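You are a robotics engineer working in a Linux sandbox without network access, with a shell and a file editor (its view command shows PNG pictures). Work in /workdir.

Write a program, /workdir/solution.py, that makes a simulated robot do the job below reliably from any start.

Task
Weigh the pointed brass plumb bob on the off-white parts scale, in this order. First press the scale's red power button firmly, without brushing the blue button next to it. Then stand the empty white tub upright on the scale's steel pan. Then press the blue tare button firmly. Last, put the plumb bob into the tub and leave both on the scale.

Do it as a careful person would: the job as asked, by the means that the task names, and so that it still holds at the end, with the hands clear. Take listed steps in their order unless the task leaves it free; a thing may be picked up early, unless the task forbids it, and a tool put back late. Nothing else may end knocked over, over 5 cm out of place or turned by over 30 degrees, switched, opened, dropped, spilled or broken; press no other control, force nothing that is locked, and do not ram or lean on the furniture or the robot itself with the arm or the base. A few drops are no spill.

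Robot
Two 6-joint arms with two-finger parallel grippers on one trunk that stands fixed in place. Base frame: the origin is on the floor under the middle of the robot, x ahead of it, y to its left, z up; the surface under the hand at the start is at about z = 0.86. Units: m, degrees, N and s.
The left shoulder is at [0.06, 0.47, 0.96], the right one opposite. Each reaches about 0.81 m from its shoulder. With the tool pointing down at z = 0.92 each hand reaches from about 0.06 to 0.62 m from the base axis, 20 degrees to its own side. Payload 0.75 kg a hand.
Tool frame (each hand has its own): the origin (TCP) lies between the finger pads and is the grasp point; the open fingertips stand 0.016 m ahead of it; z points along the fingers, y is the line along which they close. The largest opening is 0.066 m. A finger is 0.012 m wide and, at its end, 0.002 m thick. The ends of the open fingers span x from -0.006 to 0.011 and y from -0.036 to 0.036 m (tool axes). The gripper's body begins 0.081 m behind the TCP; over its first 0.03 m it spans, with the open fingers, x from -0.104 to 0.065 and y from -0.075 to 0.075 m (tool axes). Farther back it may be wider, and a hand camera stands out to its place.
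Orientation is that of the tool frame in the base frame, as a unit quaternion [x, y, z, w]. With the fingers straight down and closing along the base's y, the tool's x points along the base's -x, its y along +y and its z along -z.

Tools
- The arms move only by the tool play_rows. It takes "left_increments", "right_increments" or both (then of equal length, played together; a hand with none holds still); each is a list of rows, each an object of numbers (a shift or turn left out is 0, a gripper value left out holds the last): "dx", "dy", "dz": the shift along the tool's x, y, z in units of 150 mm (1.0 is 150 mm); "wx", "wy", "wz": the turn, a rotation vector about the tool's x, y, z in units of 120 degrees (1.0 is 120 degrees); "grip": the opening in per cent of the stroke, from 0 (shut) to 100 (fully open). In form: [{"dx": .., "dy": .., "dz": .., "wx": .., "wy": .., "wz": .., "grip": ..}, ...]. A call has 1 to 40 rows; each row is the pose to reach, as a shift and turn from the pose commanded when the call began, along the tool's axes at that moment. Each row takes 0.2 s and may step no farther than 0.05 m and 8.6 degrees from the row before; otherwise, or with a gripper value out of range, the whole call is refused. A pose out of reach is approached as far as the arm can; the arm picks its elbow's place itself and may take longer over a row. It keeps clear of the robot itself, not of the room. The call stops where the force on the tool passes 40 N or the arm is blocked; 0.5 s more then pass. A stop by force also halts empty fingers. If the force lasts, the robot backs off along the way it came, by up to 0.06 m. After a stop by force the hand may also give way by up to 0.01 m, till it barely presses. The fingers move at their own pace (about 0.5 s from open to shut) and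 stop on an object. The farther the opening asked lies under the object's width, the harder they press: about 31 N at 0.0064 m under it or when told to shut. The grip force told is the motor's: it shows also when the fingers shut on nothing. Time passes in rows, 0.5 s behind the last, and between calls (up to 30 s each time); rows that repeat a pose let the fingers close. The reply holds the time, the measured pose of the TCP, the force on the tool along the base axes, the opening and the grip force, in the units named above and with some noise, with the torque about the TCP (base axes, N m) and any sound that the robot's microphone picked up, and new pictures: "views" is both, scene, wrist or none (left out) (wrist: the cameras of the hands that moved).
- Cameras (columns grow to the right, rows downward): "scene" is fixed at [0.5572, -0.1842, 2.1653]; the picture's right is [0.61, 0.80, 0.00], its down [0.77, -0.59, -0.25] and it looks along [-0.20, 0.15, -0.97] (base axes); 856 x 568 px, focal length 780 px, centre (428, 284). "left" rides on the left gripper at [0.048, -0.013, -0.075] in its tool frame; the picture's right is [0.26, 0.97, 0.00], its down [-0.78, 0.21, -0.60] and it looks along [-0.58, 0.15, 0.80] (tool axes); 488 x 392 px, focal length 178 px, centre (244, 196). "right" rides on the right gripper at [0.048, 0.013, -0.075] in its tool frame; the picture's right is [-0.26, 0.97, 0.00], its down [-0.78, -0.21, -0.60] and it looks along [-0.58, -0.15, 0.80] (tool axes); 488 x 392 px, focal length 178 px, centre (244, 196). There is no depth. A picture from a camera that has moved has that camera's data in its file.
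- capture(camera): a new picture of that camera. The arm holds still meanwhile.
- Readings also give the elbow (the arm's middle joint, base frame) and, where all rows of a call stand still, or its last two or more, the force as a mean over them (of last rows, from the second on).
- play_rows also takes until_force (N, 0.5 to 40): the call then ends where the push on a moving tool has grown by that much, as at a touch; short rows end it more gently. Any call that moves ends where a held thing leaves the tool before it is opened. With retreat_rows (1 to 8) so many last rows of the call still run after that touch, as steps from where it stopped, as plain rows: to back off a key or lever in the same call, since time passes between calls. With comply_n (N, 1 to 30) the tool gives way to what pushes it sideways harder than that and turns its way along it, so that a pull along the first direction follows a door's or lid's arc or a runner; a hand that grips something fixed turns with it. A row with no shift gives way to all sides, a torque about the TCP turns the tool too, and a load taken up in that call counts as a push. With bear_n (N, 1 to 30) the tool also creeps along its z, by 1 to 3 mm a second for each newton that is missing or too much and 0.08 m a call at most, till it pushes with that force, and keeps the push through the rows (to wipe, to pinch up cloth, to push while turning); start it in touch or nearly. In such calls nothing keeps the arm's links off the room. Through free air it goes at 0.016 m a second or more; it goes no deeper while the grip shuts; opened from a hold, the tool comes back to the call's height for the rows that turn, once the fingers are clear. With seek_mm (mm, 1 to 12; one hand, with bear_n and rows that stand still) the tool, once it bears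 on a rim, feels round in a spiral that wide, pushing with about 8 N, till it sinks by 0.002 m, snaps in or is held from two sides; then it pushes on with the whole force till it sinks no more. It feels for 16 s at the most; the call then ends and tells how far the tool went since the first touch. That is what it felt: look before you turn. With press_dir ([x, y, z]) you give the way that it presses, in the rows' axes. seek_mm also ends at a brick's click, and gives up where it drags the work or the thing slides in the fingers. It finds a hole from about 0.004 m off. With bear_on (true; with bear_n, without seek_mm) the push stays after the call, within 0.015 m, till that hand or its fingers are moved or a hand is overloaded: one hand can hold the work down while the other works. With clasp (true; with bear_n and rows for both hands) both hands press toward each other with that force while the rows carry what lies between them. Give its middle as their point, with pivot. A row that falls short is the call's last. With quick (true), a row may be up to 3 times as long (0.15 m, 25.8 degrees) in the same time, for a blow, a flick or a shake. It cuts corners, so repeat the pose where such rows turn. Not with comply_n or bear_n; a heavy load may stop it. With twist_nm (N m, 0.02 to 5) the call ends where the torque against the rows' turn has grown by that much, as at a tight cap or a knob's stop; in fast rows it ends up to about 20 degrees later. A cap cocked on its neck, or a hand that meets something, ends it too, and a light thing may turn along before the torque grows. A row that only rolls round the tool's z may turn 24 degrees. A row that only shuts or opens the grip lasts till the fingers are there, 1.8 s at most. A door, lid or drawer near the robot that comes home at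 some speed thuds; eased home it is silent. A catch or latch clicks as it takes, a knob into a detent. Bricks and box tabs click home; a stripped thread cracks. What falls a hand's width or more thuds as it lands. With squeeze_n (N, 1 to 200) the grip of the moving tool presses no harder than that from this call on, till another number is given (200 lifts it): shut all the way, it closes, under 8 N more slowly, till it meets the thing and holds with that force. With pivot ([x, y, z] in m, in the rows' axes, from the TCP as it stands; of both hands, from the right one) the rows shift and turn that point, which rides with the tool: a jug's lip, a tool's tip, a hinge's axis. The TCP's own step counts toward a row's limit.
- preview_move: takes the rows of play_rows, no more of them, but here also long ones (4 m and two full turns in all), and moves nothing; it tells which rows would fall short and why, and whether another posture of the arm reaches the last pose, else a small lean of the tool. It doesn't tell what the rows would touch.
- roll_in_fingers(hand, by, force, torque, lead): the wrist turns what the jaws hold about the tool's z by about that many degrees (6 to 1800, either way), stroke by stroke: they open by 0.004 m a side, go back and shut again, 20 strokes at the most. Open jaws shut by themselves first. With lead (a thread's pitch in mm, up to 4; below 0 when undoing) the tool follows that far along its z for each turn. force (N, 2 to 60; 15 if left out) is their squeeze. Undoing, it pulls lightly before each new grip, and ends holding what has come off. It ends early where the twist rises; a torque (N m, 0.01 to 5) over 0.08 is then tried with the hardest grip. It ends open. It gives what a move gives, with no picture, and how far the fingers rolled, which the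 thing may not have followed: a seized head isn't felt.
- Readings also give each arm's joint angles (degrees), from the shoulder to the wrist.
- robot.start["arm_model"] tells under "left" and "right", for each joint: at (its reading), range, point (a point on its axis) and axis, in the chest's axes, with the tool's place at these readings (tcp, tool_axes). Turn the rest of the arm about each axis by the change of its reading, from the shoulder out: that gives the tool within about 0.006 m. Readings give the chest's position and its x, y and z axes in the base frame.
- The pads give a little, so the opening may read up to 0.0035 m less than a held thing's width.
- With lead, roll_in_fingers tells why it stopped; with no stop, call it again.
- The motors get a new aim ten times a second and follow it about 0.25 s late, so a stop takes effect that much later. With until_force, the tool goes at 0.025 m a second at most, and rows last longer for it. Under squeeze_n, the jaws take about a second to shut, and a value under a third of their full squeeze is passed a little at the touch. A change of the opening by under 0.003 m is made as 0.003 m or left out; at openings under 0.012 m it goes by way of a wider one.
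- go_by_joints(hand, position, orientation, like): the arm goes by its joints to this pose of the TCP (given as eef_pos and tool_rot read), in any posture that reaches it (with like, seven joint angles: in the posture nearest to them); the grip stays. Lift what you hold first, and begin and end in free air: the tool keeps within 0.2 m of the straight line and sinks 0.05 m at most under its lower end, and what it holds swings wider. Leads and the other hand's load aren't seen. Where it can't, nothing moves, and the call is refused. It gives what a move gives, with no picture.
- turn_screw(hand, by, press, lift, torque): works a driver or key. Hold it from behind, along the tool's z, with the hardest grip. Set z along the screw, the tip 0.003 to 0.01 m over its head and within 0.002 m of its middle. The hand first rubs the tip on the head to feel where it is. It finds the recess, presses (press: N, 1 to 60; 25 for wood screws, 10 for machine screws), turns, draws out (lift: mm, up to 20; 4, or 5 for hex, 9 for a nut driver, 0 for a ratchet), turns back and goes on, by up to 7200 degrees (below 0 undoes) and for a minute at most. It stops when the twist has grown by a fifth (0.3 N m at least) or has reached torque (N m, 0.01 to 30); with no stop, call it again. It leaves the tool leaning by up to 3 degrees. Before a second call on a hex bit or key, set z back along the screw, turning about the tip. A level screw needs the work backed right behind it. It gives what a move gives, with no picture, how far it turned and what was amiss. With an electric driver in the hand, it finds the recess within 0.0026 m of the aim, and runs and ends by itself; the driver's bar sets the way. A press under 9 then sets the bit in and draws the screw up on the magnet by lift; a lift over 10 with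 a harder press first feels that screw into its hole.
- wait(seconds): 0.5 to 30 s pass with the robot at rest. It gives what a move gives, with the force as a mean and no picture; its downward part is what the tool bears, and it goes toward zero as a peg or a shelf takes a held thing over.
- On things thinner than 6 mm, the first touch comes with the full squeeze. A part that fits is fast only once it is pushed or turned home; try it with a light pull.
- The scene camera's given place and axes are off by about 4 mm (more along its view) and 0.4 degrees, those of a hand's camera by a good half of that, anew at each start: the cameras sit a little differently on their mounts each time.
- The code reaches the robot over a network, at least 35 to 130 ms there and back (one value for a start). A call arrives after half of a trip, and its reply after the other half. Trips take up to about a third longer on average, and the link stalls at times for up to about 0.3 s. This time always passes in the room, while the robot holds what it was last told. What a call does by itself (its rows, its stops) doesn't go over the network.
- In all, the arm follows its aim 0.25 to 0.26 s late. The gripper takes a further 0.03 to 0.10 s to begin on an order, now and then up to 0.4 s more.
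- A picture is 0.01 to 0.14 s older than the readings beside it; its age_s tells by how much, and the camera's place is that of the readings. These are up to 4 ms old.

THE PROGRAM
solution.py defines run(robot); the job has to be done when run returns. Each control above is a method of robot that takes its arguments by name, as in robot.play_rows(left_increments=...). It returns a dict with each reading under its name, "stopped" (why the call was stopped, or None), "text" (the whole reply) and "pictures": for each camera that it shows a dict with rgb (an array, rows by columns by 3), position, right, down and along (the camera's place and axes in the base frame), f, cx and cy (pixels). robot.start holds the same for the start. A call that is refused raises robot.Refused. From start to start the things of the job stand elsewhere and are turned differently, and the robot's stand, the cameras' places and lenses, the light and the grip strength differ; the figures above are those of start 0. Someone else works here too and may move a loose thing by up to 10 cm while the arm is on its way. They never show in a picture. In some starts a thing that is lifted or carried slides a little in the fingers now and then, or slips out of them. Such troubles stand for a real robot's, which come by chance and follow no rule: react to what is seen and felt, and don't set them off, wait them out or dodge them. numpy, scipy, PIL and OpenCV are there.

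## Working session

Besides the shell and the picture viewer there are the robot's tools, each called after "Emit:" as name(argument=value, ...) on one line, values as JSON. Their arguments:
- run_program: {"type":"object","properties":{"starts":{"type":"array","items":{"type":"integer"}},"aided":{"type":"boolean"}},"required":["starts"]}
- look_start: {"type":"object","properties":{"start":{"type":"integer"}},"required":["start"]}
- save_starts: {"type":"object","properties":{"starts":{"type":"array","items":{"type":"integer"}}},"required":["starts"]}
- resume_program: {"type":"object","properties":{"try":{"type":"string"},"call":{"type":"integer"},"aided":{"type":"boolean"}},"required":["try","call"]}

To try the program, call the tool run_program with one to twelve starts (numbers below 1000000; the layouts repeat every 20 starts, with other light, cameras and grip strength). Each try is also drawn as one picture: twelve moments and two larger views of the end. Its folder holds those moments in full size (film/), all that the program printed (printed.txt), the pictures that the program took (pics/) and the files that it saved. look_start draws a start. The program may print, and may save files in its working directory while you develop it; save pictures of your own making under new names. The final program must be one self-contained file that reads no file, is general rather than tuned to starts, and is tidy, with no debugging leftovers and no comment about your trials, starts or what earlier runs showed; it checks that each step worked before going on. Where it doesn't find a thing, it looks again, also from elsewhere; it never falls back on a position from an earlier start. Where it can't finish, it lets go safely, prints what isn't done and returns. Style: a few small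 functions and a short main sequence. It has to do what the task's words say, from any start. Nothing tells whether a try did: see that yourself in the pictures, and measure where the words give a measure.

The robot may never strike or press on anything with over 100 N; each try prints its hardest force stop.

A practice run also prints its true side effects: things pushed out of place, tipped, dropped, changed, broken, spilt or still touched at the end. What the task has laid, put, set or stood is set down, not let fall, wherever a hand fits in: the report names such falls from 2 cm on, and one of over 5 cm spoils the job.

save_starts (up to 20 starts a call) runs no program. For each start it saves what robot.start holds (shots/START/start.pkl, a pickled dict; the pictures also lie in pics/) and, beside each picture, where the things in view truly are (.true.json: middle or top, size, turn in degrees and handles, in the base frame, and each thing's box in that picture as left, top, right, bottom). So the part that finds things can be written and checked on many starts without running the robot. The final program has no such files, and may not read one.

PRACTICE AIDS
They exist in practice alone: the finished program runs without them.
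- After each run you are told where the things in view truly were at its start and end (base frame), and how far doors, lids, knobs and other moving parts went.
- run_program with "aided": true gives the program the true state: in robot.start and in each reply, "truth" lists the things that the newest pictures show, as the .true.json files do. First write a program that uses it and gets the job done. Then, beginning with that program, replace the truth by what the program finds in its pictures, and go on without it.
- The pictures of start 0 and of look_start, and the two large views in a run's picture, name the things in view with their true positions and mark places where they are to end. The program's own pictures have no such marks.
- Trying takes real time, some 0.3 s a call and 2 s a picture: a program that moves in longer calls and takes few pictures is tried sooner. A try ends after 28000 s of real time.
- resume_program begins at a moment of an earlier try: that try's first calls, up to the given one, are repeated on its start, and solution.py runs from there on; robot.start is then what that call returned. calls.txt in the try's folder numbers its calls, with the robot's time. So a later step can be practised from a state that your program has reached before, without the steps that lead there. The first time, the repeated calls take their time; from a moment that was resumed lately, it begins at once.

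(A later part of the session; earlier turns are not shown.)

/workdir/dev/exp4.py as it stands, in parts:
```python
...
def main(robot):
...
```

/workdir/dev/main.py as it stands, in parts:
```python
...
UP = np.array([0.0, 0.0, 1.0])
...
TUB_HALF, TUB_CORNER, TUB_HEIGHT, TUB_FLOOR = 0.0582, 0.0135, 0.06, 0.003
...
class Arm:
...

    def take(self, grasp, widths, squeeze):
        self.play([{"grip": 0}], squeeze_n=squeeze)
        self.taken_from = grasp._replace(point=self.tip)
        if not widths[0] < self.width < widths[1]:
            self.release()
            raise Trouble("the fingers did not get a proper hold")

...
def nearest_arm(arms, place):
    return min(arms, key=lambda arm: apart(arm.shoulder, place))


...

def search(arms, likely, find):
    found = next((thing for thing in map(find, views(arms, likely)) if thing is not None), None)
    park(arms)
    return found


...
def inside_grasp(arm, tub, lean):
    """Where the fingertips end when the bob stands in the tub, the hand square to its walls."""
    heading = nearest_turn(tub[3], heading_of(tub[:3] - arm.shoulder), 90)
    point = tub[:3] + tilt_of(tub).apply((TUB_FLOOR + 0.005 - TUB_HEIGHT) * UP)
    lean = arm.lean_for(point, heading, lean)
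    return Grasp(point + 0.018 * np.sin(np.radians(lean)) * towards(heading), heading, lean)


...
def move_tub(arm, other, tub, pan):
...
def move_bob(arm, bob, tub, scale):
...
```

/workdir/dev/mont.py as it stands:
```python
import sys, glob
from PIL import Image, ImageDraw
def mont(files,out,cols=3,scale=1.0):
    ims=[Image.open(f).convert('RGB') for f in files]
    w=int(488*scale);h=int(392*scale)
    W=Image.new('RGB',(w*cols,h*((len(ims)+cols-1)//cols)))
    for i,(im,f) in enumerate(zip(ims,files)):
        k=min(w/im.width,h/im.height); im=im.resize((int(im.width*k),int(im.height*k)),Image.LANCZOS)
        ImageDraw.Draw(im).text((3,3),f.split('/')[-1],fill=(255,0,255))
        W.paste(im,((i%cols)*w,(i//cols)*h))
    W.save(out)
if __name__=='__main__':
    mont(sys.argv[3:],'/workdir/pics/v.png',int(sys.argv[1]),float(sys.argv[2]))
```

View /workdir/runs/022_start267/film.png

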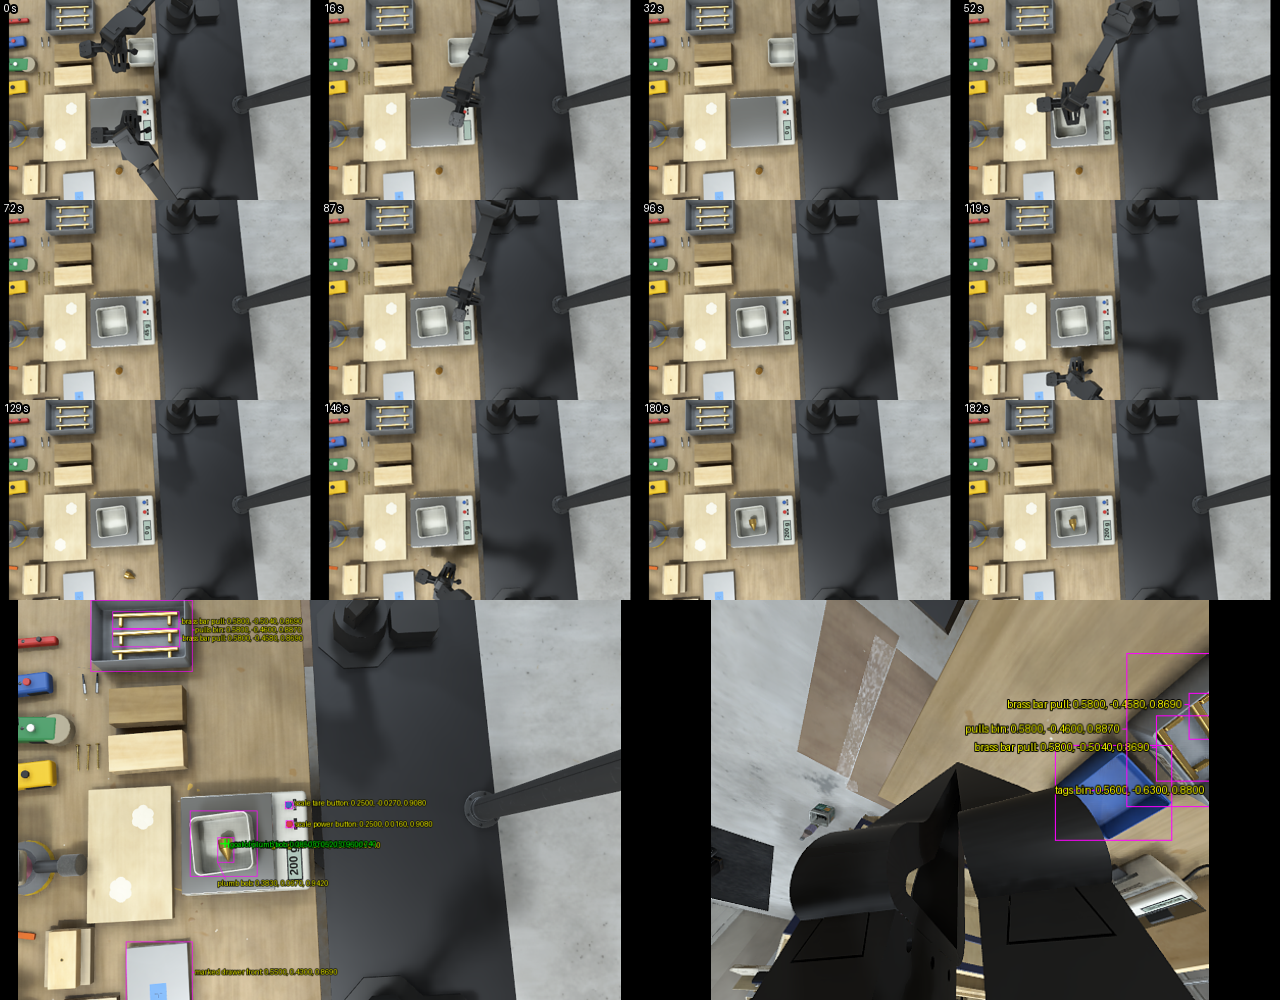

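```bash
cd /workdir; awk 'length>120{print FILENAME": "FNR": "length}' dev/main.py; python3 -m pyflakes dev/main.py 2>&1 | head; python3 - <<'E'
import ast,re
s=open('dev/main.py').read(); t=ast.parse(s)
names=[n.name for n in ast.walk(t) if isinstance(n,(ast.FunctionDef,ast.ClassDef))]+[x.id for n in t.body if isinstance(n,ast.Assign) for tt in n.targets for x in ast.walk(tt) if isinstance(x,ast.Name)]
print([n for n in names if len(re.findall(r'\b'+n+r'\b',s))<2])
print(sorted(((n.end_lineno-n.lineno+1,n.name) for n in ast.walk(t) if isinstance(n,ast.FunctionDef)),reverse=True)[:8])
E
sed -n '/^def move_tub/,$p' dev/main.py
```

```text
python3.13: No module named pyflakes
['run']
[(24, 'move_bob'), (23, 'fit_rim'), (18, 'pale_lines'), (17, 'fit_bob'), (15, 'move_tub'), (15, 'find_tub'), (15, 'close_in'), (14, 'shown_digits')]
def move_tub(arm, other, tub, pan):
    goal = tub_goal(arm, other, pan)
    heading = nearest_turn(tub[3], heading_of(tub[:3] - arm.shoulder) + 10 * arm.outward, 90)

    def grasp_for(pose):
        return wall_grasp(arm, pose, heading, goal.lean)

    arm.ready(0.042)
    grasp = grasp_for(close_in(arm, "tub", tub, grasp_for, refind_tub, [0.14, 0.08, 0.045]))
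    arm.settle(*grasp)
    arm.take(grasp, (0.001, 0.008), 20)
    goal.point[2] = arm.tip[2] + PAN_Z - level_below(tub[2] - TUB_HEIGHT)
    arm.rise(goal.point[2] + 0.04)
    arm.lower(goal)
    arm.release()


def barrel_grasp(pose, heading, lean):
    """Fingertips down on what the bob rests on, with its barrel between the pads."""
    height = pose[2] - level_below(pose[2] - 0.012)
    return Grasp(pose[:3] + height * (np.tan(np.radians(lean)) * towards(heading) - UP), heading, lean)


def clearest_way(arm, bob, boxes, least_lean):
    """Heading and lean for taking the bob that keep the hand away from the scale and the tub."""
    radial = heading_of(bob.pose[:3] - arm.shoulder)
    headings = [nearest_turn(bob.pose[3], radial, 180)] if bob.lying else radial + np.arange(-60, 61, 10)
    ways = [(heading, arm.lean_for(bob.pose[:3], heading, least_lean + extra))
            for heading, extra in product(headings, (0, 8, 16))]

    def cost(way):
        hand = barrel_grasp(bob.pose, *way).point + tool_rot(*way).apply(HAND_OUTLINE - TIP)
        gaps = [np.maximum(beside(box, hand), hand[:, 2] - box.top[2]).min() for box in boxes]
        return 5000 * sum(max(0.015 - gap, 0) for gap in gaps) + way[1] + 0.1 * abs(way[0])

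    return min(ways, key=cost)


def move_bob(arm, bob, tub, scale):
    arm.ready(0.05)
    bob = best_bob(arm.survey(bob.pose[:3]), lambda place, _: apart(place, bob.pose) < 0.12, POSTURES) or bob
    heading, lean = clearest_way(arm, bob, (scale.body, scale.pan, tub_box(tub)), inside_grasp(arm, tub, 10).lean)

    def grasp_for(pose):
        return barrel_grasp(pose, nearest_turn(pose[3], heading, 180) if bob.lying else heading, lean)

    def hover_for(pose):
        inside = inside_grasp(arm, pose, lean)
        return inside._replace(point=inside.point + (TUB_HEIGHT + 0.015) * UP)

    grasp = grasp_for(close_in(arm, "bob", bob.pose, grasp_for, partial(refind_bob, bob.lying), [0.135, 0.07, 0.035]))
    arm.settle(grasp.point + 0.014 * UP, grasp.heading, grasp.lean)
    arm.touch_down()
    arm.take(grasp, (0.025, 0.033), 200)
    standing_z = arm.tip[2] - grasp.point[2] + PAN_Z + TUB_FLOOR
    arm.rise(tub[2] + 0.04)
    tub = close_in(arm, "tub", tub, hover_for, refind_tub, [0.03, 0.02], 0.012)
    goal = inside_grasp(arm, tub, lean)
    goal.point[2] = standing_z
    if arm.lower(goal) > 0.015:
        raise Trouble("the hand met something before the bob stood in the tub")
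    arm.release()


class Job:
    """What has been done so far; each advance looks at the bench and does the first step still open."""

    def __init__(self, robot):
        self.left, self.right = self.arms = Arm(robot, "left"), Arm(robot, "right")
        self.open_step = 0
        self.power_clicked = self.tare_clicked = False
        self.placings = 0
        self.red_at_hand = None
        self.scale = None

    def find(self, name, likely, finder):
        thing = search(self.arms, likely, finder)
        if thing is None:
            raise Trouble(f"the {name} is nowhere to be seen")
        return thing

    def advance(self):
        likely = self.scale.red if self.scale else LOOKOUTS.mean(0)
        scale = self.scale = self.find("scale", likely, find_scale)
        if scale.digits == 0 or (scale.digits is None and not self.power_clicked):
            return self.switch_on()
        self.open_step = max(self.open_step, 1)
        level = PAN_Z if self.placings else TABLE
        tub = self.find("tub", scale.pan.top + 0.03 * UP, lambda pic: find_tub(pic, scale, level))
        leeway = 0.045 if self.tare_clicked else min(0.015 + 0.01 * self.placings, 0.045)
        if apart(tub, scale.pan.top) > leeway:
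            return self.stand_tub(tub)
        if not self.tare_clicked or (self.open_step == 2 and scale.digits not in (1, None)):
            return self.tare()
        return self.load_bob(tub)

    def switch_on(self):
        self.open_step, self.tare_clicked = 0, False
        self.red_at_hand, self.power_clicked = press(self.right, self.scale.red, "red")

    def stand_tub(self, tub):
        self.open_step, self.tare_clicked = 1, False
        pan = self.scale.pan
        if tub[1] > pan.top[1] + 0.1:
            move_tub(self.left, self.right, tub, pan)
        else:
            if self.red_at_hand is not None and apart(self.red_at_hand, self.scale.red) < 0.045:
                pan = pan._replace(top=pan.top + self.red_at_hand - self.scale.red)
            move_tub(self.right, self.left, tub, pan)
        self.placings += 1

    def tare(self):
        self.open_step = 2
        _, self.tare_clicked = press(self.right, self.scale.blue, "blue")

    def load_bob(self, tub):
        self.open_step = 3
        bob = search(self.arms, tub[:3] - 0.03 * UP, lambda pic: find_bob(pic, self.scale))
        if bob and beside(tub_box(tub), bob.pose[:3]) > 0:
            move_bob(nearest_arm(self.arms, bob.pose), bob, tub, self.scale)
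        elif self.scale.digits == 3 or (bob and self.scale.digits is None):
            self.open_step = len(STEPS)
        else:
            raise Trouble("the bob is neither on the bench nor weighing on the scale")


def run(robot):
    job = Job(robot)
    for rounds_left in range(ROUNDS, -1, -1):
        try:
            park(job.arms)
            if rounds_left:
                job.advance()
        except (Trouble, robot.Refused) as trouble:
            print(f"Looking again: {trouble}")
        if job.open_step == len(STEPS):
            print("Done: the bob is in the tub on the tared scale.")
            return
    print("Not done: " + "; ".join(STEPS[job.open_step:]) + ".")
```

```bash
cd /workdir; python3 - <<'E'
s=open('dev/main.py').read()
def rep(a,b):
    global s
    assert s.count(a)==1,(a,s.count(a)); s=s.replace(a,b)
rep('''def move_bob(arm, bob, tub, scale):
''','''def take_bob(arm, bob, tub, scale):
    """Grip the bob by its barrel, standing or lying; returns the grasp."""
''')
rep('''    def hover_for(pose):
        inside = inside_grasp(arm, pose, lean)
        return inside._replace(point=inside.point + (TUB_HEIGHT + 0.015) * UP)

''','')
rep('''    arm.take(grasp, (0.025, 0.033), 200)
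''','''    arm.take(grasp, (0.025, 0.033), 200)
    return grasp


def put_bob(arm, grasp, tub):
    """Carry the held bob over the tub and set it down on the tub's floor."""
    def hover_for(pose):
        inside = inside_grasp(arm, pose, grasp.lean)
        return inside._replace(point=inside.point + (TUB_HEIGHT + 0.015) * UP)

''')
rep("goal = inside_grasp(arm, tub, lean)","goal = inside_grasp(arm, tub, grasp.lean)")
rep('''            move_bob(nearest_arm(self.arms, bob.pose), bob, tub, self.scale)
''','''            arm = nearest_arm(self.arms, bob.pose)
            put_bob(arm, take_bob(arm, bob, tub, self.scale), tub)
''')
rep('''def move_tub(arm, other, tub, pan):
''','''def move_tub(arm, other, tub, pan):
    """Take the tub by its wall and stand it on the pan."""
''')
rep('''    def take(self, grasp, widths, squeeze):
''','''    def take(self, grasp, widths, squeeze):
        """Shut the fingers and check that they hold something between these widths."""
''')
rep('''def search(arms, likely, find):
''','''def search(arms, likely, find):
    """What find makes out in the first view that shows it, or None."""
''')
open('dev/main.py','w').write(s)
E
cp dev/main.py solution.py; python3 -c "import solution"
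```

```text
(no output)
```

Emit:
run_program(starts=[311,312,313,314,315,316,317,318,319,320,321,322])

```text
start 311: the program ran to its end; ended at 141 s after 92 calls; force stops 0; side effects: none; picture: runs/023_start311/film.png
truly, at the start (base frame, m): scale power button middle [0.25, 0.015, 0.908], slid to -0.0 (shut 0.0, open 0.003); weighing tub middle [0.283, -0.289, 0.89], turned -164.0 degrees; scale top [0.385, 0.05, 0.924], turned -90.0 degrees; scale tare button middle [0.25, -0.028, 0.908], slid to -0.0 (shut 0.0, open 0.003); plumb bob middle [0.301, 0.257, 0.885], turned 148.0 degrees; scale pan middle [0.385, 0.05, 0.921], slid to -0.0 (shut -0.002, open 0.01); parts scale middle [0.35, 0.05, 0.882], turned -90.0 degrees; pine offcut middle [0.57, -0.17, 0.879], turned -88.0 degrees; subfloor sample middle [0.57, -0.28, 0.879], turned -90.0 degrees; filled panel middle [0.615, 0.06, 0.869], turned -90.0 degrees; brass bar pull middle [0.58, -0.412, 0.869], turned 0.0 degrees
truly, at the end (base frame, m): scale power button middle [0.25, 0.016, 0.908], slid to -0.0 (shut 0.0, open 0.003); weighing tub middle [0.379, 0.053, 0.953], turned 178.0 degrees; scale top [0.385, 0.051, 0.924], turned -90.0 degrees; scale tare button middle [0.25, -0.027, 0.908], slid to -0.0 (shut 0.0, open 0.003); plumb bob middle [0.38, 0.051, 0.952], turned 60.0 degrees; tags bin middle [0.56, -0.63, 0.88], turned 0.0 degrees; index card middle [0.53, -0.8, 0.861], turned -90.0 degrees; brass bar pull middle [0.58, -0.504, 0.869], turned -1.0 degrees; brass bar pull middle [0.58, -0.458, 0.869], turned 0.0 degrees; pulls bin middle [0.58, -0.46, 0.887], turned 0.0 degrees; marked drawer front middle [0.55, 0.43, 0.869], turned -88.0 degrees
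truly, parts that move: scale power button slides from 0 (shut) to 3 (open) mm: -0 at the start, -0 to 3 on the way, -0 at the end; scale tare button slides from 0 (shut) to 3 (open) mm: -0 at the start, -0 to 3 on the way, -0 at the end; scale pan slides from -2 (shut) to 10 (open) mm: -0 at the start, -0 to 1.1 on the way, 0.4 at the end
Done: the bob is in the tub on the tared scale.

start 312: the program ran to its end; ended at 139 s after 90 calls; force stops 0; side effects: none; picture: runs/023_start312/film.png
truly, at the start (base frame, m): scale power button middle [0.3, 0.065, 0.908], slid to -0.0 (shut 0.0, open 0.003); weighing tub middle [0.398, -0.209, 0.89], turned -6.0 degrees; scale top [0.435, 0.1, 0.924], turned -90.0 degrees; scale tare button middle [0.3, 0.022, 0.908], slid to -0.0 (shut 0.0, open 0.003); plumb bob middle [0.354, 0.456, 0.885], turned 41.0 degrees; scale pan middle [0.435, 0.1, 0.921], slid to -0.0 (shut -0.002, open 0.01); parts scale middle [0.4, 0.1, 0.882], turned -90.0 degrees; pine offcut middle [0.62, -0.12, 0.879], turned -88.0 degrees; filled panel middle [0.665, 0.11, 0.869], turned -90.0 degrees; subfloor sample middle [0.62, -0.23, 0.879], turned -90.0 degrees
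truly, at the end (base frame, m): scale power button middle [0.3, 0.066, 0.908], slid to -0.0 (shut 0.0, open 0.003); weighing tub middle [0.437, 0.104, 0.953], turned 14.0 degrees; scale top [0.435, 0.1, 0.924], turned -90.0 degrees; scale tare button middle [0.3, 0.023, 0.908], slid to -0.0 (shut 0.0, open 0.003); plumb bob middle [0.438, 0.104, 0.952], turned -33.0 degrees; index card middle [0.58, -0.75, 0.861], turned -90.0 degrees; tags bin middle [0.61, -0.58, 0.88], turned 0.0 degrees
truly, parts that move: scale power button slides from 0 (shut) to 3 (open) mm: -0 at the start, -0 to 3 on the way, -0 at the end; scale tare button slides from 0 (shut) to 3 (open) mm: -0 at the start, -0 to 3 on the way, -0 at the end; scale pan slides from -2 (shut) to 10 (open) mm: -0 at the start, -0 to 1.5 on the way, 0.4 at the end; right cleat screw slides from 0 (shut) to 20 (open) mm: 0 at the start, 0 to 0 on the way, 0 at the end
Done: the bob is in the tub on the tared scale.

start 313: the program ran to its end; ended at 677 s after 440 calls; force stops 10, the hardest at 48 N; side effects: plumb bob was dropped, not set down; plumb bob was let fall 6 cm into its place; picture: runs/023_start313/film.png
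truly, at the start (base frame, m): scale power button middle [0.25, 0.015, 0.908], slid to -0.0 (shut 0.0, open 0.003); weighing tub middle [0.384, -0.256, 0.89], turned 133.0 degrees; scale top [0.385, 0.05, 0.924], turned -90.0 degrees; scale tare button middle [0.25, -0.028, 0.908], slid to -0.0 (shut 0.0, open 0.003); plumb bob middle [0.313, 0.35, 0.885], turned 98.0 degrees; scale pan middle [0.385, 0.05, 0.921], slid to -0.0 (shut -0.002, open 0.01); parts scale middle [0.35, 0.05, 0.882], turned -90.0 degrees; pine offcut middle [0.57, -0.17, 0.879], turned -88.0 degrees; subfloor sample middle [0.57, -0.28, 0.879], turned -90.0 degrees; filled panel middle [0.615, 0.06, 0.869], turned -90.0 degrees; brass bar pull middle [0.58, -0.412, 0.869], turned 0.0 degrees
truly, at the end (base frame, m): scale power button middle [0.251, 0.015, 0.908], slid to -0.0 (shut 0.0, open 0.003); weighing tub middle [0.39, 0.049, 0.954], turned 85.0 degrees; scale top [0.386, 0.049, 0.924], turned -90.0 degrees; scale tare button middle [0.251, -0.028, 0.908], slid to -0.0 (shut 0.0, open 0.003); plumb bob middle [0.333, 0.175, 0.874], turned 92.0 degrees; right cleat screw middle [0.55, 0.71, 0.914], slid to 0.0 (shut 0.0, open 0.02); tags bin middle [0.56, -0.63, 0.88], turned 0.0 degrees; middle cleat screw middle [0.55, 0.81, 0.914], slid to 0.0 (shut 0.0, open 0.02); index card middle [0.53, -0.8, 0.861], turned -90.0 degrees; hanging cleat middle [0.55, 0.81, 0.88], turned -90.0 degrees; brass bar pull middle [0.58, -0.504, 0.869], turned -1.0 degrees; brass bar pull middle [0.58, -0.458, 0.869], turned 0.0 degrees; pulls bin middle [0.58, -0.46, 0.887], turned 0.0 degrees; marked drawer front middle [0.55, 0.43, 0.869], turned -88.0 degrees
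truly, parts that move: scale power button slides from 0 (shut) to 3 (open) mm: -0 at the start, -0 to 3 on the way, -0 at the end; scale tare button slides from 0 (shut) to 3 (open) mm: -0 at the start, -0 to 3 on the way, -0 at the end; scale pan slides from -2 (shut) to 10 (open) mm: -0 at the start, -0 to 6.3 on the way, 0.1 at the end; right cleat screw slides from 0 (shut) to 20 (open) mm: 0 at the start, 0 to 0 on the way, 0 at the end; green screw gun bit turns from 0 (shut) to 360 (open) degrees: -0 at the start, -0 to -0 on the way, -0 at the end; pack d release button turns from 0 (shut) to 12 (open) degrees: -0 at the start, -0 to -0 on the way, -0 at the end; cordless drill bit turns from 0 (shut) to 360 (open) degrees: 0 at the start, 0 to 0 on the way, 0 at the end; green screw gun trigger slides from 0 (shut) to 9 (open) mm: -0 at the start, -0 to -0 on the way, -0 at the end
Looking again: stopped in row 4 (left hand): the held thing left the tool; the commanded pose is now the measured one
Looking again: stopped in row 8 (left hand): the held thing left the tool; the commanded pose is now the measured one
Looking again: stopped in row 2 (left hand): the force on the tool passed its limit at 48 N (the readings are from after the stop); the commanded pose is now the measured one
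Looking again: stopped in row 2 (left hand): the force on the tool passed its limit at 42 N (the readings are from after the stop); the commanded pose is now the measured one
Looking again: stopped in row 2 (left hand): the force on the tool passed its limit at 47 N (the readings are from after the stop); the commanded pose is now the measured one
Looking again: stopped in row 2 (left hand): the force on the tool passed its limit at 44 N (the readings are from after the stop); the commanded pose is now the measured one
Looking again: stopped in row 2 (left hand): the force on the tool passed its limit at 43 N (the readings are from after the stop); the commanded pose is now the measured one
Looking again: stopped in row 4 (left hand): the force on the tool passed its limit at 40 N (the readings are from after the stop); the commanded pose is now the measured one
Looking again: stopped in row 2 (left hand): the force on the tool passed its limit at 42 N (the readings are from after the stop); the commanded pose is now the measured one
Looking again: stopped in row 3 (left hand): the force on the tool passed its limit at 45 N (the readings are from after the stop); the commanded pose is now the measured one
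Looking again: stopped in row 4 (left hand): the force on the tool passed its limit at 40 N (the readings are from after the stop); the commanded pose is now the measured one
Looking again: stopped in row 3 (left hand): the force on the tool passed its limit at 46 N (the readings are from after the stop); the commanded pose is now the measured one
Looking again: the bob is not where it was seen
Not done: put the bob into the tub.

start 314: the program ran to its end; ended at 135 s after 89 calls; force stops 0; side effects: none; picture: runs/023_start314/film.png
truly, at the start (base frame, m): scale power button middle [0.25, -0.035, 0.908], slid to -0.0 (shut 0.0, open 0.003); weighing tub middle [0.321, -0.352, 0.89], turned 98.0 degrees; scale top [0.385, 0.0, 0.924], turned -90.0 degrees; scale tare button middle [0.25, -0.078, 0.908], slid to -0.0 (shut 0.0, open 0.003); plumb bob middle [0.374, 0.197, 0.885], turned -94.0 degrees; scale pan middle [0.385, 0.0, 0.921], slid to -0.0 (shut -0.002, open 0.01); parts scale middle [0.35, 0.0, 0.882], turned -90.0 degrees; subfloor sample middle [0.57, -0.33, 0.879], turned -90.0 degrees; pine offcut middle [0.57, -0.22, 0.879], turned -88.0 degrees; brass bar pull middle [0.58, -0.462, 0.869], turned 0.0 degrees; pulls bin middle [0.58, -0.51, 0.887], turned 0.0 degrees; filled panel middle [0.615, 0.01, 0.869], turned -90.0 degrees; brass bar pull middle [0.58, -0.508, 0.869], turned 0.0 degrees; cabinet screw middle [0.695, -0.221, 0.864], turned -88.0 degrees; brass bar pull middle [0.58, -0.554, 0.869], turned -1.0 degrees; driver bit middle [0.699, -0.402, 0.863], turned -91.0 degrees
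truly, at the end (base frame, m): scale power button middle [0.25, -0.034, 0.908], slid to -0.0 (shut 0.0, open 0.003); weighing tub middle [0.386, 0.0, 0.953], turned 89.0 degrees; scale top [0.385, 0.0, 0.924], turned -90.0 degrees; scale tare button middle [0.25, -0.077, 0.908], slid to -0.0 (shut 0.0, open 0.003); plumb bob middle [0.383, -0.006, 0.952], turned -172.0 degrees; tags bin middle [0.56, -0.68, 0.88], turned 0.0 degrees; index card middle [0.53, -0.85, 0.861], turned -90.0 degrees; brass bar pull middle [0.58, -0.554, 0.869], turned -1.0 degrees; pulls bin middle [0.58, -0.51, 0.887], turned 0.0 degrees; brass bar pull middle [0.58, -0.508, 0.869], turned 0.0 degrees; brass bar pull middle [0.58, -0.462, 0.869], turned 0.0 degrees
truly, parts that move: scale power button slides from 0 (shut) to 3 (open) mm: -0 at the start, -0 to 3 on the way, -0 at the end; scale tare button slides from 0 (shut) to 3 (open) mm: -0 at the start, -0 to 3 on the way, -0 at the end; scale pan slides from -2 (shut) to 10 (open) mm: -0 at the start, -0 to 1.9 on the way, 0.4 at the end
Done: the bob is in the tub on the tared scale.

start 315: the program ran to its end; ended at 142 s after 91 calls; force stops 0; side effects: none; picture: runs/023_start315/film.png
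truly, at the start (base frame, m): scale power button middle [0.3, -0.035, 0.908], slid to -0.0 (shut 0.0, open 0.003); weighing tub middle [0.353, -0.283, 0.89], turned -120.0 degrees; scale top [0.435, 0.0, 0.924], turned -90.0 degrees; scale tare button middle [0.3, -0.078, 0.908], slid to -0.0 (shut 0.0, open 0.003); plumb bob middle [0.442, 0.24, 0.885], turned 55.0 degrees; scale pan middle [0.435, 0.0, 0.921], slid to -0.0 (shut -0.002, open 0.01); parts scale middle [0.4, 0.0, 0.882], turned -90.0 degrees; pine offcut middle [0.62, -0.22, 0.879], turned -88.0 degrees; filled panel middle [0.665, 0.01, 0.869], turned -90.0 degrees
truly, at the end (base frame, m): scale power button middle [0.3, -0.035, 0.908], slid to -0.0 (shut 0.0, open 0.003); weighing tub middle [0.44, 0.004, 0.953], turned -175.0 degrees; scale top [0.435, 0.0, 0.924], turned -90.0 degrees; scale tare button middle [0.3, -0.078, 0.908], slid to -0.0 (shut 0.0, open 0.003); plumb bob middle [0.442, -0.001, 0.952], turned -31.0 degrees; tags bin middle [0.61, -0.68, 0.88], turned 0.0 degrees; brass bar pull middle [0.63, -0.554, 0.869], turned -1.0 degrees
truly, parts that move: scale power button slides from 0 (shut) to 3 (open) mm: -0 at the start, -0 to 3 on the way, -0 at the end; scale tare button slides from 0 (shut) to 3 (open) mm: -0 at the start, -0 to 3 on the way, -0 at the end; scale pan slides from -2 (shut) to 10 (open) mm: -0 at the start, -0 to 1.8 on the way, 0.4 at the end; pack d release button turns from 0 (shut) to 12 (open) degrees: -0 at the start, -0 to -0 on the way, -0 at the end
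Done: the bob is in the tub on the tared scale.

start 316: the program ran to its end; ended at 150 s after 92 calls; force stops 0; side effects: none; picture: runs/023_start316/film.png
truly, at the start (base frame, m): scale power button middle [0.25, 0.115, 0.908], slid to -0.0 (shut 0.0, open 0.003); weighing tub middle [0.36, -0.143, 0.89], turned -16.0 degrees; scale top [0.385, 0.15, 0.924], turned -90.0 degrees; scale tare button middle [0.25, 0.072, 0.908], slid to -0.0 (shut 0.0, open 0.003); plumb bob middle [0.239, 0.314, 0.885], turned 93.0 degrees; scale pan middle [0.385, 0.15, 0.921], slid to -0.0 (shut -0.002, open 0.01); parts scale middle [0.35, 0.15, 0.882], turned -90.0 degrees; pine offcut middle [0.57, -0.07, 0.879], turned -88.0 degrees; subfloor sample middle [0.57, -0.18, 0.879], turned -90.0 degrees; filled panel middle [0.615, 0.16, 0.869], turned -90.0 degrees
truly, at the end (base frame, m): scale power button middle [0.25, 0.115, 0.908], slid to -0.0 (shut 0.0, open 0.003); weighing tub middle [0.377, 0.148, 0.953], turned -67.0 degrees; scale top [0.385, 0.15, 0.924], turned -90.0 degrees; scale tare button middle [0.25, 0.072, 0.908], slid to -0.0 (shut 0.0, open 0.003); plumb bob middle [0.381, 0.153, 0.952], turned 41.0 degrees; index card middle [0.53, -0.7, 0.861], turned -90.0 degrees; marked drawer front middle [0.55, 0.53, 0.869], turned -88.0 degrees; tags bin middle [0.56, -0.53, 0.88], turned 0.0 degrees
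truly, parts that move: scale power button slides from 0 (shut) to 3 (open) mm: -0 at the start, -0 to 3 on the way, -0 at the end; scale tare button slides from 0 (shut) to 3 (open) mm: -0 at the start, -0 to 3 on the way, -0 at the end; scale pan slides from -2 (shut) to 10 (open) mm: -0 at the start, -0 to 1.4 on the way, 0.4 at the end
Done: the bob is in the tub on the tared scale.

start 317: the program ran to its end; ended at 135 s after 92 calls; force stops 0; side effects: none; picture: runs/023_start317/film.png
truly, at the start (base frame, m): scale power button middle [0.25, 0.015, 0.908], slid to -0.0 (shut 0.0, open 0.003); weighing tub middle [0.36, -0.172, 0.89], turned -141.0 degrees; scale top [0.385, 0.05, 0.924], turned -90.0 degrees; scale tare button middle [0.25, -0.028, 0.908], slid to -0.0 (shut 0.0, open 0.003); plumb bob middle [0.304, 0.197, 0.885], turned -56.0 degrees; scale pan middle [0.385, 0.05, 0.921], slid to -0.0 (shut -0.002, open 0.01); parts scale middle [0.35, 0.05, 0.882], turned -90.0 degrees; pine offcut middle [0.57, -0.17, 0.879], turned -88.0 degrees; subfloor sample middle [0.57, -0.28, 0.879], turned -90.0 degrees; filled panel middle [0.615, 0.06, 0.869], turned -90.0 degrees
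truly, at the end (base frame, m): scale power button middle [0.25, 0.015, 0.908], slid to -0.0 (shut 0.0, open 0.003); weighing tub middle [0.377, 0.048, 0.953], turned -178.0 degrees; scale top [0.385, 0.05, 0.924], turned -90.0 degrees; scale tare button middle [0.25, -0.028, 0.908], slid to -0.0 (shut 0.0, open 0.003); plumb bob middle [0.378, 0.049, 0.952], turned -52.0 degrees; tags bin middle [0.56, -0.63, 0.88], turned 0.0 degrees; hanging cleat middle [0.55, 0.81, 0.88], turned -90.0 degrees; brass bar pull middle [0.58, -0.504, 0.869], turned -1.0 degrees; brass bar pull middle [0.58, -0.458, 0.869], turned 0.0 degrees; pulls bin middle [0.58, -0.46, 0.887], turned 0.0 degrees; marked drawer front middle [0.55, 0.43, 0.869], turned -88.0 degrees
truly, parts that move: scale power button slides from 0 (shut) to 3 (open) mm: -0 at the start, -0 to 3 on the way, -0 at the end; scale tare button slides from 0 (shut) to 3 (open) mm: -0 at the start, -0 to 3 on the way, -0 at the end; scale pan slides from -2 (shut) to 10 (open) mm: -0 at the start, -0 to 1.9 on the way, 0.4 at the end
Done: the bob is in the tub on the tared scale.

start 318: the program ran to its end; ended at 143 s after 91 calls; force stops 0; side effects: none; picture: runs/023_start318/film.png
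truly, at the start (base frame, m): scale power button middle [0.25, 0.015, 0.908], slid to -0.0 (shut 0.0, open 0.003); weighing tub middle [0.353, -0.256, 0.89], turned -23.0 degrees; scale top [0.385, 0.05, 0.924], turned -90.0 degrees; scale tare button middle [0.25, -0.028, 0.908], slid to -0.0 (shut 0.0, open 0.003); plumb bob middle [0.242, 0.297, 0.885], turned 126.0 degrees; scale pan middle [0.385, 0.05, 0.921], slid to -0.0 (shut -0.002, open 0.01); parts scale middle [0.35, 0.05, 0.882], turned -90.0 degrees; pine offcut middle [0.57, -0.17, 0.879], turned -88.0 degrees; subfloor sample middle [0.57, -0.28, 0.879], turned -90.0 degrees; filled panel middle [0.615, 0.06, 0.869], turned -90.0 degrees; brass bar pull middle [0.58, -0.412, 0.869], turned 0.0 degrees
truly, at the end (base frame, m): scale power button middle [0.25, 0.015, 0.908], slid to -0.0 (shut 0.0, open 0.003); weighing tub middle [0.381, 0.051, 0.953], turned -88.0 degrees; scale top [0.385, 0.05, 0.924], turned -90.0 degrees; scale tare button middle [0.25, -0.028, 0.908], slid to -0.0 (shut 0.0, open 0.003); plumb bob middle [0.381, 0.05, 0.952], turned 38.0 degrees; tags bin middle [0.56, -0.63, 0.88], turned 0.0 degrees; hanging cleat middle [0.55, 0.81, 0.88], turned -90.0 degrees; brass bar pull middle [0.58, -0.504, 0.869], turned -1.0 degrees; marked drawer front middle [0.55, 0.43, 0.869], turned -88.0 degrees; brass bar pull middle [0.58, -0.458, 0.869], turned 0.0 degrees; pulls bin middle [0.58, -0.46, 0.887], turned 0.0 degrees
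truly, parts that move: scale power button slides from 0 (shut) to 3 (open) mm: -0 at the start, -0 to 3 on the way, -0 at the end; scale tare button slides from 0 (shut) to 3 (open) mm: -0 at the start, -0 to 3 on the way, -0 at the end; scale pan slides from -2 (shut) to 10 (open) mm: -0 at the start, -0 to 1.3 on the way, 0.4 at the end
Done: the bob is in the tub on the tared scale.

start 319: the program ran to its end; ended at 144 s after 94 calls; force stops 0; side effects: none; picture: runs/023_start319/film.png
truly, at the start (base frame, m): scale power button middle [0.25, -0.035, 0.908], slid to -0.0 (shut 0.0, open 0.003); weighing tub middle [0.306, -0.293, 0.89], turned -125.0 degrees; scale top [0.385, 0.0, 0.924], turned -90.0 degrees; scale tare button middle [0.25, -0.078, 0.908], slid to -0.0 (shut 0.0, open 0.003); plumb bob middle [0.383, 0.24, 0.885], turned 78.0 degrees; scale pan middle [0.385, 0.0, 0.921], slid to -0.0 (shut -0.002, open 0.01); parts scale middle [0.35, 0.0, 0.882], turned -90.0 degrees; subfloor sample middle [0.57, -0.33, 0.879], turned -90.0 degrees; pine offcut middle [0.57, -0.22, 0.879], turned -88.0 degrees; filled panel middle [0.615, 0.01, 0.869], turned -90.0 degrees; brass bar pull middle [0.58, -0.462, 0.869], turned 0.0 degrees; pulls bin middle [0.58, -0.51, 0.887], turned 0.0 degrees; brass bar pull middle [0.58, -0.508, 0.869], turned 0.0 degrees
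truly, at the end (base frame, m): scale power button middle [0.25, -0.035, 0.908], slid to -0.0 (shut 0.0, open 0.003); weighing tub middle [0.392, 0.002, 0.953], turned 177.0 degrees; scale top [0.385, 0.0, 0.924], turned -90.0 degrees; scale tare button middle [0.25, -0.078, 0.908], slid to -0.0 (shut 0.0, open 0.003); plumb bob middle [0.392, -0.002, 0.952], turned -18.0 degrees; tags bin middle [0.56, -0.68, 0.88], turned 0.0 degrees; hanging cleat middle [0.55, 0.76, 0.88], turned -90.0 degrees; brass bar pull middle [0.58, -0.554, 0.869], turned -1.0 degrees; pulls bin middle [0.58, -0.51, 0.887], turned 0.0 degrees; brass bar pull middle [0.58, -0.508, 0.869], turned 0.0 degrees; brass bar pull middle [0.58, -0.462, 0.869], turned 0.0 degrees
truly, parts that move: scale power button slides from 0 (shut) to 3 (open) mm: -0 at the start, -0 to 3 on the way, -0 at the end; scale tare button slides from 0 (shut) to 3 (open) mm: -0 at the start, -0 to 3 on the way, -0 at the end; scale pan slides from -2 (shut) to 10 (open) mm: -0 at the start, -0 to 2.1 on the way, 0.4 at the end
Done: the bob is in the tub on the tared scale.

start 320: the program ran to its end; ended at 141 s after 93 calls; force stops 0; side effects: none; picture: runs/023_start320/film.png
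truly, at the start (base frame, m): scale power button middle [0.3, 0.015, 0.908], slid to -0.0 (shut 0.0, open 0.003); weighing tub middle [0.404, -0.182, 0.89], turned -68.0 degrees; scale top [0.435, 0.05, 0.924], turned -90.0 degrees; scale tare button middle [0.3, -0.028, 0.908], slid to -0.0 (shut 0.0, open 0.003); plumb bob middle [0.359, 0.209, 0.885], turned -180.0 degrees; scale pan middle [0.435, 0.05, 0.921], slid to -0.0 (shut -0.002, open 0.01); parts scale middle [0.4, 0.05, 0.882], turned -90.0 degrees; pine offcut middle [0.62, -0.17, 0.879], turned -88.0 degrees; subfloor sample middle [0.62, -0.28, 0.879], turned -90.0 degrees
truly, at the end (base frame, m): scale power button middle [0.3, 0.016, 0.908], slid to -0.0 (shut 0.0, open 0.003); weighing tub middle [0.439, 0.049, 0.953], turned -90.0 degrees; scale top [0.435, 0.051, 0.924], turned -90.0 degrees; scale tare button middle [0.3, -0.027, 0.908], slid to -0.0 (shut 0.0, open 0.003); plumb bob middle [0.441, 0.051, 0.952], turned 103.0 degrees; tags bin middle [0.61, -0.63, 0.88], turned 0.0 degrees
truly, parts that move: scale power button slides from 0 (shut) to 3 (open) mm: -0 at the start, -0 to 3 on the way, -0 at the end; scale tare button slides from 0 (shut) to 3 (open) mm: -0 at the start, -0 to 3 on the way, -0 at the end; scale pan slides from -2 (shut) to 10 (open) mm: -0 at the start, -0 to 1.6 on the way, 0.4 at the end
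Done: the bob is in the tub on the tared scale.

start 321: the program ran to its end; ended at 161 s after 110 calls; force stops 0; side effects: none; picture: runs/023_start321/film.png
truly, at the start (base frame, m): scale power button middle [0.3, 0.065, 0.908], slid to -0.0 (shut 0.0, open 0.003); weighing tub middle [0.324, -0.197, 0.89], turned -167.0 degrees; scale top [0.435, 0.1, 0.924], turned -90.0 degrees; scale tare button middle [0.3, 0.022, 0.908], slid to -0.0 (shut 0.0, open 0.003); plumb bob middle [0.382, 0.297, 0.885], turned -139.0 degrees; scale pan middle [0.435, 0.1, 0.921], slid to -0.0 (shut -0.002, open 0.01); parts scale middle [0.4, 0.1, 0.882], turned -90.0 degrees; pine offcut middle [0.62, -0.12, 0.879], turned -88.0 degrees; filled panel middle [0.665, 0.11, 0.869], turned -90.0 degrees; subfloor sample middle [0.62, -0.23, 0.879], turned -90.0 degrees
truly, at the end (base frame, m): scale power button middle [0.3, 0.066, 0.908], slid to -0.0 (shut 0.0, open 0.003); weighing tub middle [0.43, 0.099, 0.953], turned -162.0 degrees; scale top [0.436, 0.101, 0.924], turned -90.0 degrees; scale tare button middle [0.3, 0.023, 0.908], slid to -0.0 (shut 0.0, open 0.003); plumb bob middle [0.429, 0.1, 0.952], turned 149.0 degrees; index card middle [0.58, -0.75, 0.861], turned -90.0 degrees; tags bin middle [0.61, -0.58, 0.88], turned 0.0 degrees
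truly, parts that move: scale power button slides from 0 (shut) to 3 (open) mm: -0 at the start, -0 to 3 on the way, -0 at the end; scale tare button slides from 0 (shut) to 3 (open) mm: -0 at the start, -0 to 3 on the way, -0 at the end; scale pan slides from -2 (shut) to 10 (open) mm: -0 at the start, -0 to 1 on the way, 0.4 at the end
Looking again: the tub is not where it was seen
Done: the bob is in the tub on the tared scale.

start 322: the program ran to its end; ended at 163 s after 105 calls; force stops 0; side effects: none; picture: runs/023_start322/film.png
truly, at the start (base frame, m): scale power button middle [0.25, 0.065, 0.908], slid to -0.0 (shut 0.0, open 0.003); weighing tub middle [0.347, -0.269, 0.89], turned -39.0 degrees; scale top [0.385, 0.1, 0.924], turned -90.0 degrees; scale tare button middle [0.25, 0.022, 0.908], slid to -0.0 (shut 0.0, open 0.003); plumb bob middle [0.331, 0.382, 0.885], turned 122.0 degrees; scale pan middle [0.385, 0.1, 0.921], slid to -0.0 (shut -0.002, open 0.01); parts scale middle [0.35, 0.1, 0.882], turned -90.0 degrees; pine offcut middle [0.57, -0.12, 0.879], turned -88.0 degrees; subfloor sample middle [0.57, -0.23, 0.879], turned -90.0 degrees; filled panel middle [0.615, 0.11, 0.869], turned -90.0 degrees
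truly, at the end (base frame, m): scale power button middle [0.25, 0.066, 0.908], slid to -0.0 (shut 0.0, open 0.003); weighing tub middle [0.385, 0.1, 0.953], turned -83.0 degrees; scale top [0.385, 0.101, 0.924], turned -90.0 degrees; scale tare button middle [0.25, 0.023, 0.908], slid to -0.0 (shut 0.0, open 0.003); plumb bob middle [0.386, 0.102, 0.952], turned 38.0 degrees; index card middle [0.53, -0.75, 0.861], turned -90.0 degrees; tags bin middle [0.56, -0.58, 0.88], turned 0.0 degrees; marked drawer front middle [0.55, 0.48, 0.869], turned -88.0 degrees; hanging cleat middle [0.55, 0.86, 0.88], turned -90.0 degrees; brass bar pull middle [0.58, -0.454, 0.869], turned -1.0 degrees
truly, parts that move: scale power button slides from 0 (shut) to 3 (open) mm: -0 at the start, -0 to 3 on the way, -0 at the end; scale tare button slides from 0 (shut) to 3 (open) mm: -0 at the start, -0 to 3 on the way, -0 at the end; scale pan slides from -2 (shut) to 10 (open) mm: -0 at the start, -0 to 1.8 on the way, 0.4 at the end
Looking again: the bob is not where it was seen
Done: the bob is in the tub on the tared scale.
```

View /workdir/runs/023_start313/film.png

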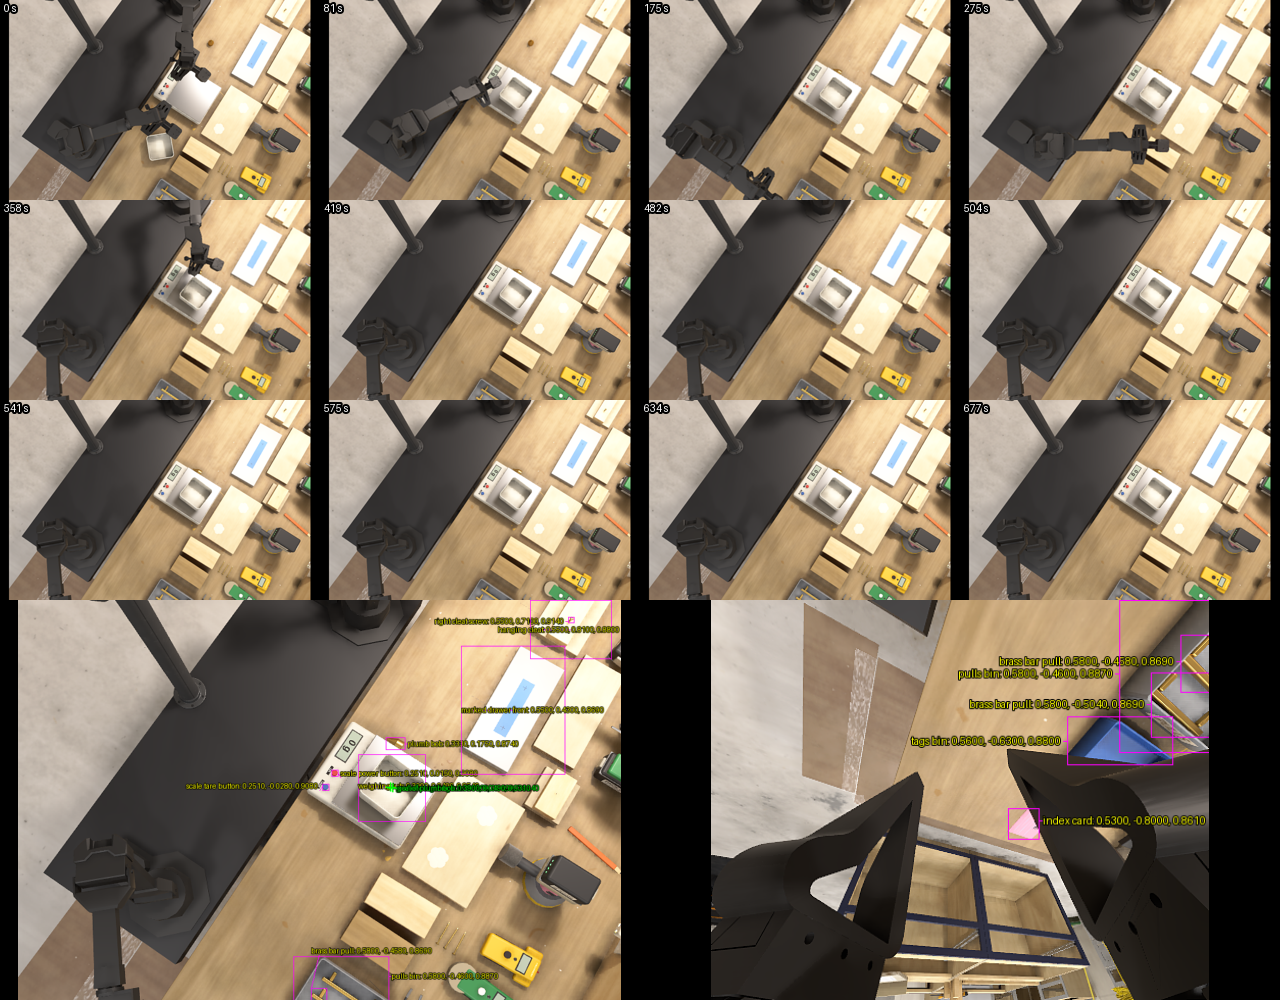

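```bash
cd /workdir; cp dev/main.py dev/main_v4.py; sed -n 62,140p runs/023_start313/calls.txt | awk '{printf "%s:%s%s ", $1,$2,substr($4,1,1)}'; ls runs/023_start313/pics | grep png | sed -n 16,50p | tr '\n' ' '
```

```text
62:96.6c 63:99.3p 64:99.5c 65:100.9p 66:101.0c 67:102.2p 68:102.3c 69:103.6p 70:106.6p 71:109.6p 72:111.1p 73:113.6p 74:115.5p 75:116.5p 76:118.6p 77:120.6p 78:120.7c 79:120.9c 80:122.7c 81:125.5p 82:127.7p 83:127.9c 84:131.3p 85:131.4c 86:132.8p 87:132.9c 88:134.1p 89:134.2c 90:135.3p 91:138.3p 92:141.3p 93:142.8p 94:145.4p 95:146.8p 96:150.2p 97:152.3p 98:152.4c 99:152.5c 100:154.2c 101:155.0c 102:157.8p 103:160.6p 104:160.7c 105:162.9p 106:163.1c 107:165.9p 108:167.9p 109:169.9p 110:172.2p 111:172.3c 112:175.4p 113:177.4p 114:179.4p 115:181.4p 116:181.6c 117:184.5p 118:186.6p 119:188.6p 120:190.8p 121:190.9c 122:194.5p 123:194.7c 124:196.4p 125:196.5c 126:197.8p 127:198.0c 128:199.1p 129:201.1p 130:202.2p 131:204.6p 132:206.6p 133:206.7c 134:206.9c 135:208.7c 136:209.5c 137:212.3p 138:215.2p 139:215.3c 140:218.7p 058_right.png 060_right.png 069_scene.png 070_scene.png 071_scene.png 074_left.png 077_left.png 079_left.png 081_left.png 094_scene.png 095_scene.png 096_scene.png 099_left.png 102_left.png 104_left.png 106_left.png 117_scene.png 118_scene.png 119_scene.png 120_scene.png 123_left.png 125_left.png 131_right.png 137_left.png 143_left.png 145_left.png 148_left.png 150_left.png 156_scene.png 157_scene.png 158_scene.png 159_scene.png 162_left.png 168_right.png 173_left.png 
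```

```bash
cd /workdir; python3 dev/mont.py 3 1 runs/023_start313/pics/{099,106,123,143,148,150}_left.png
```

```text
(no output)
```

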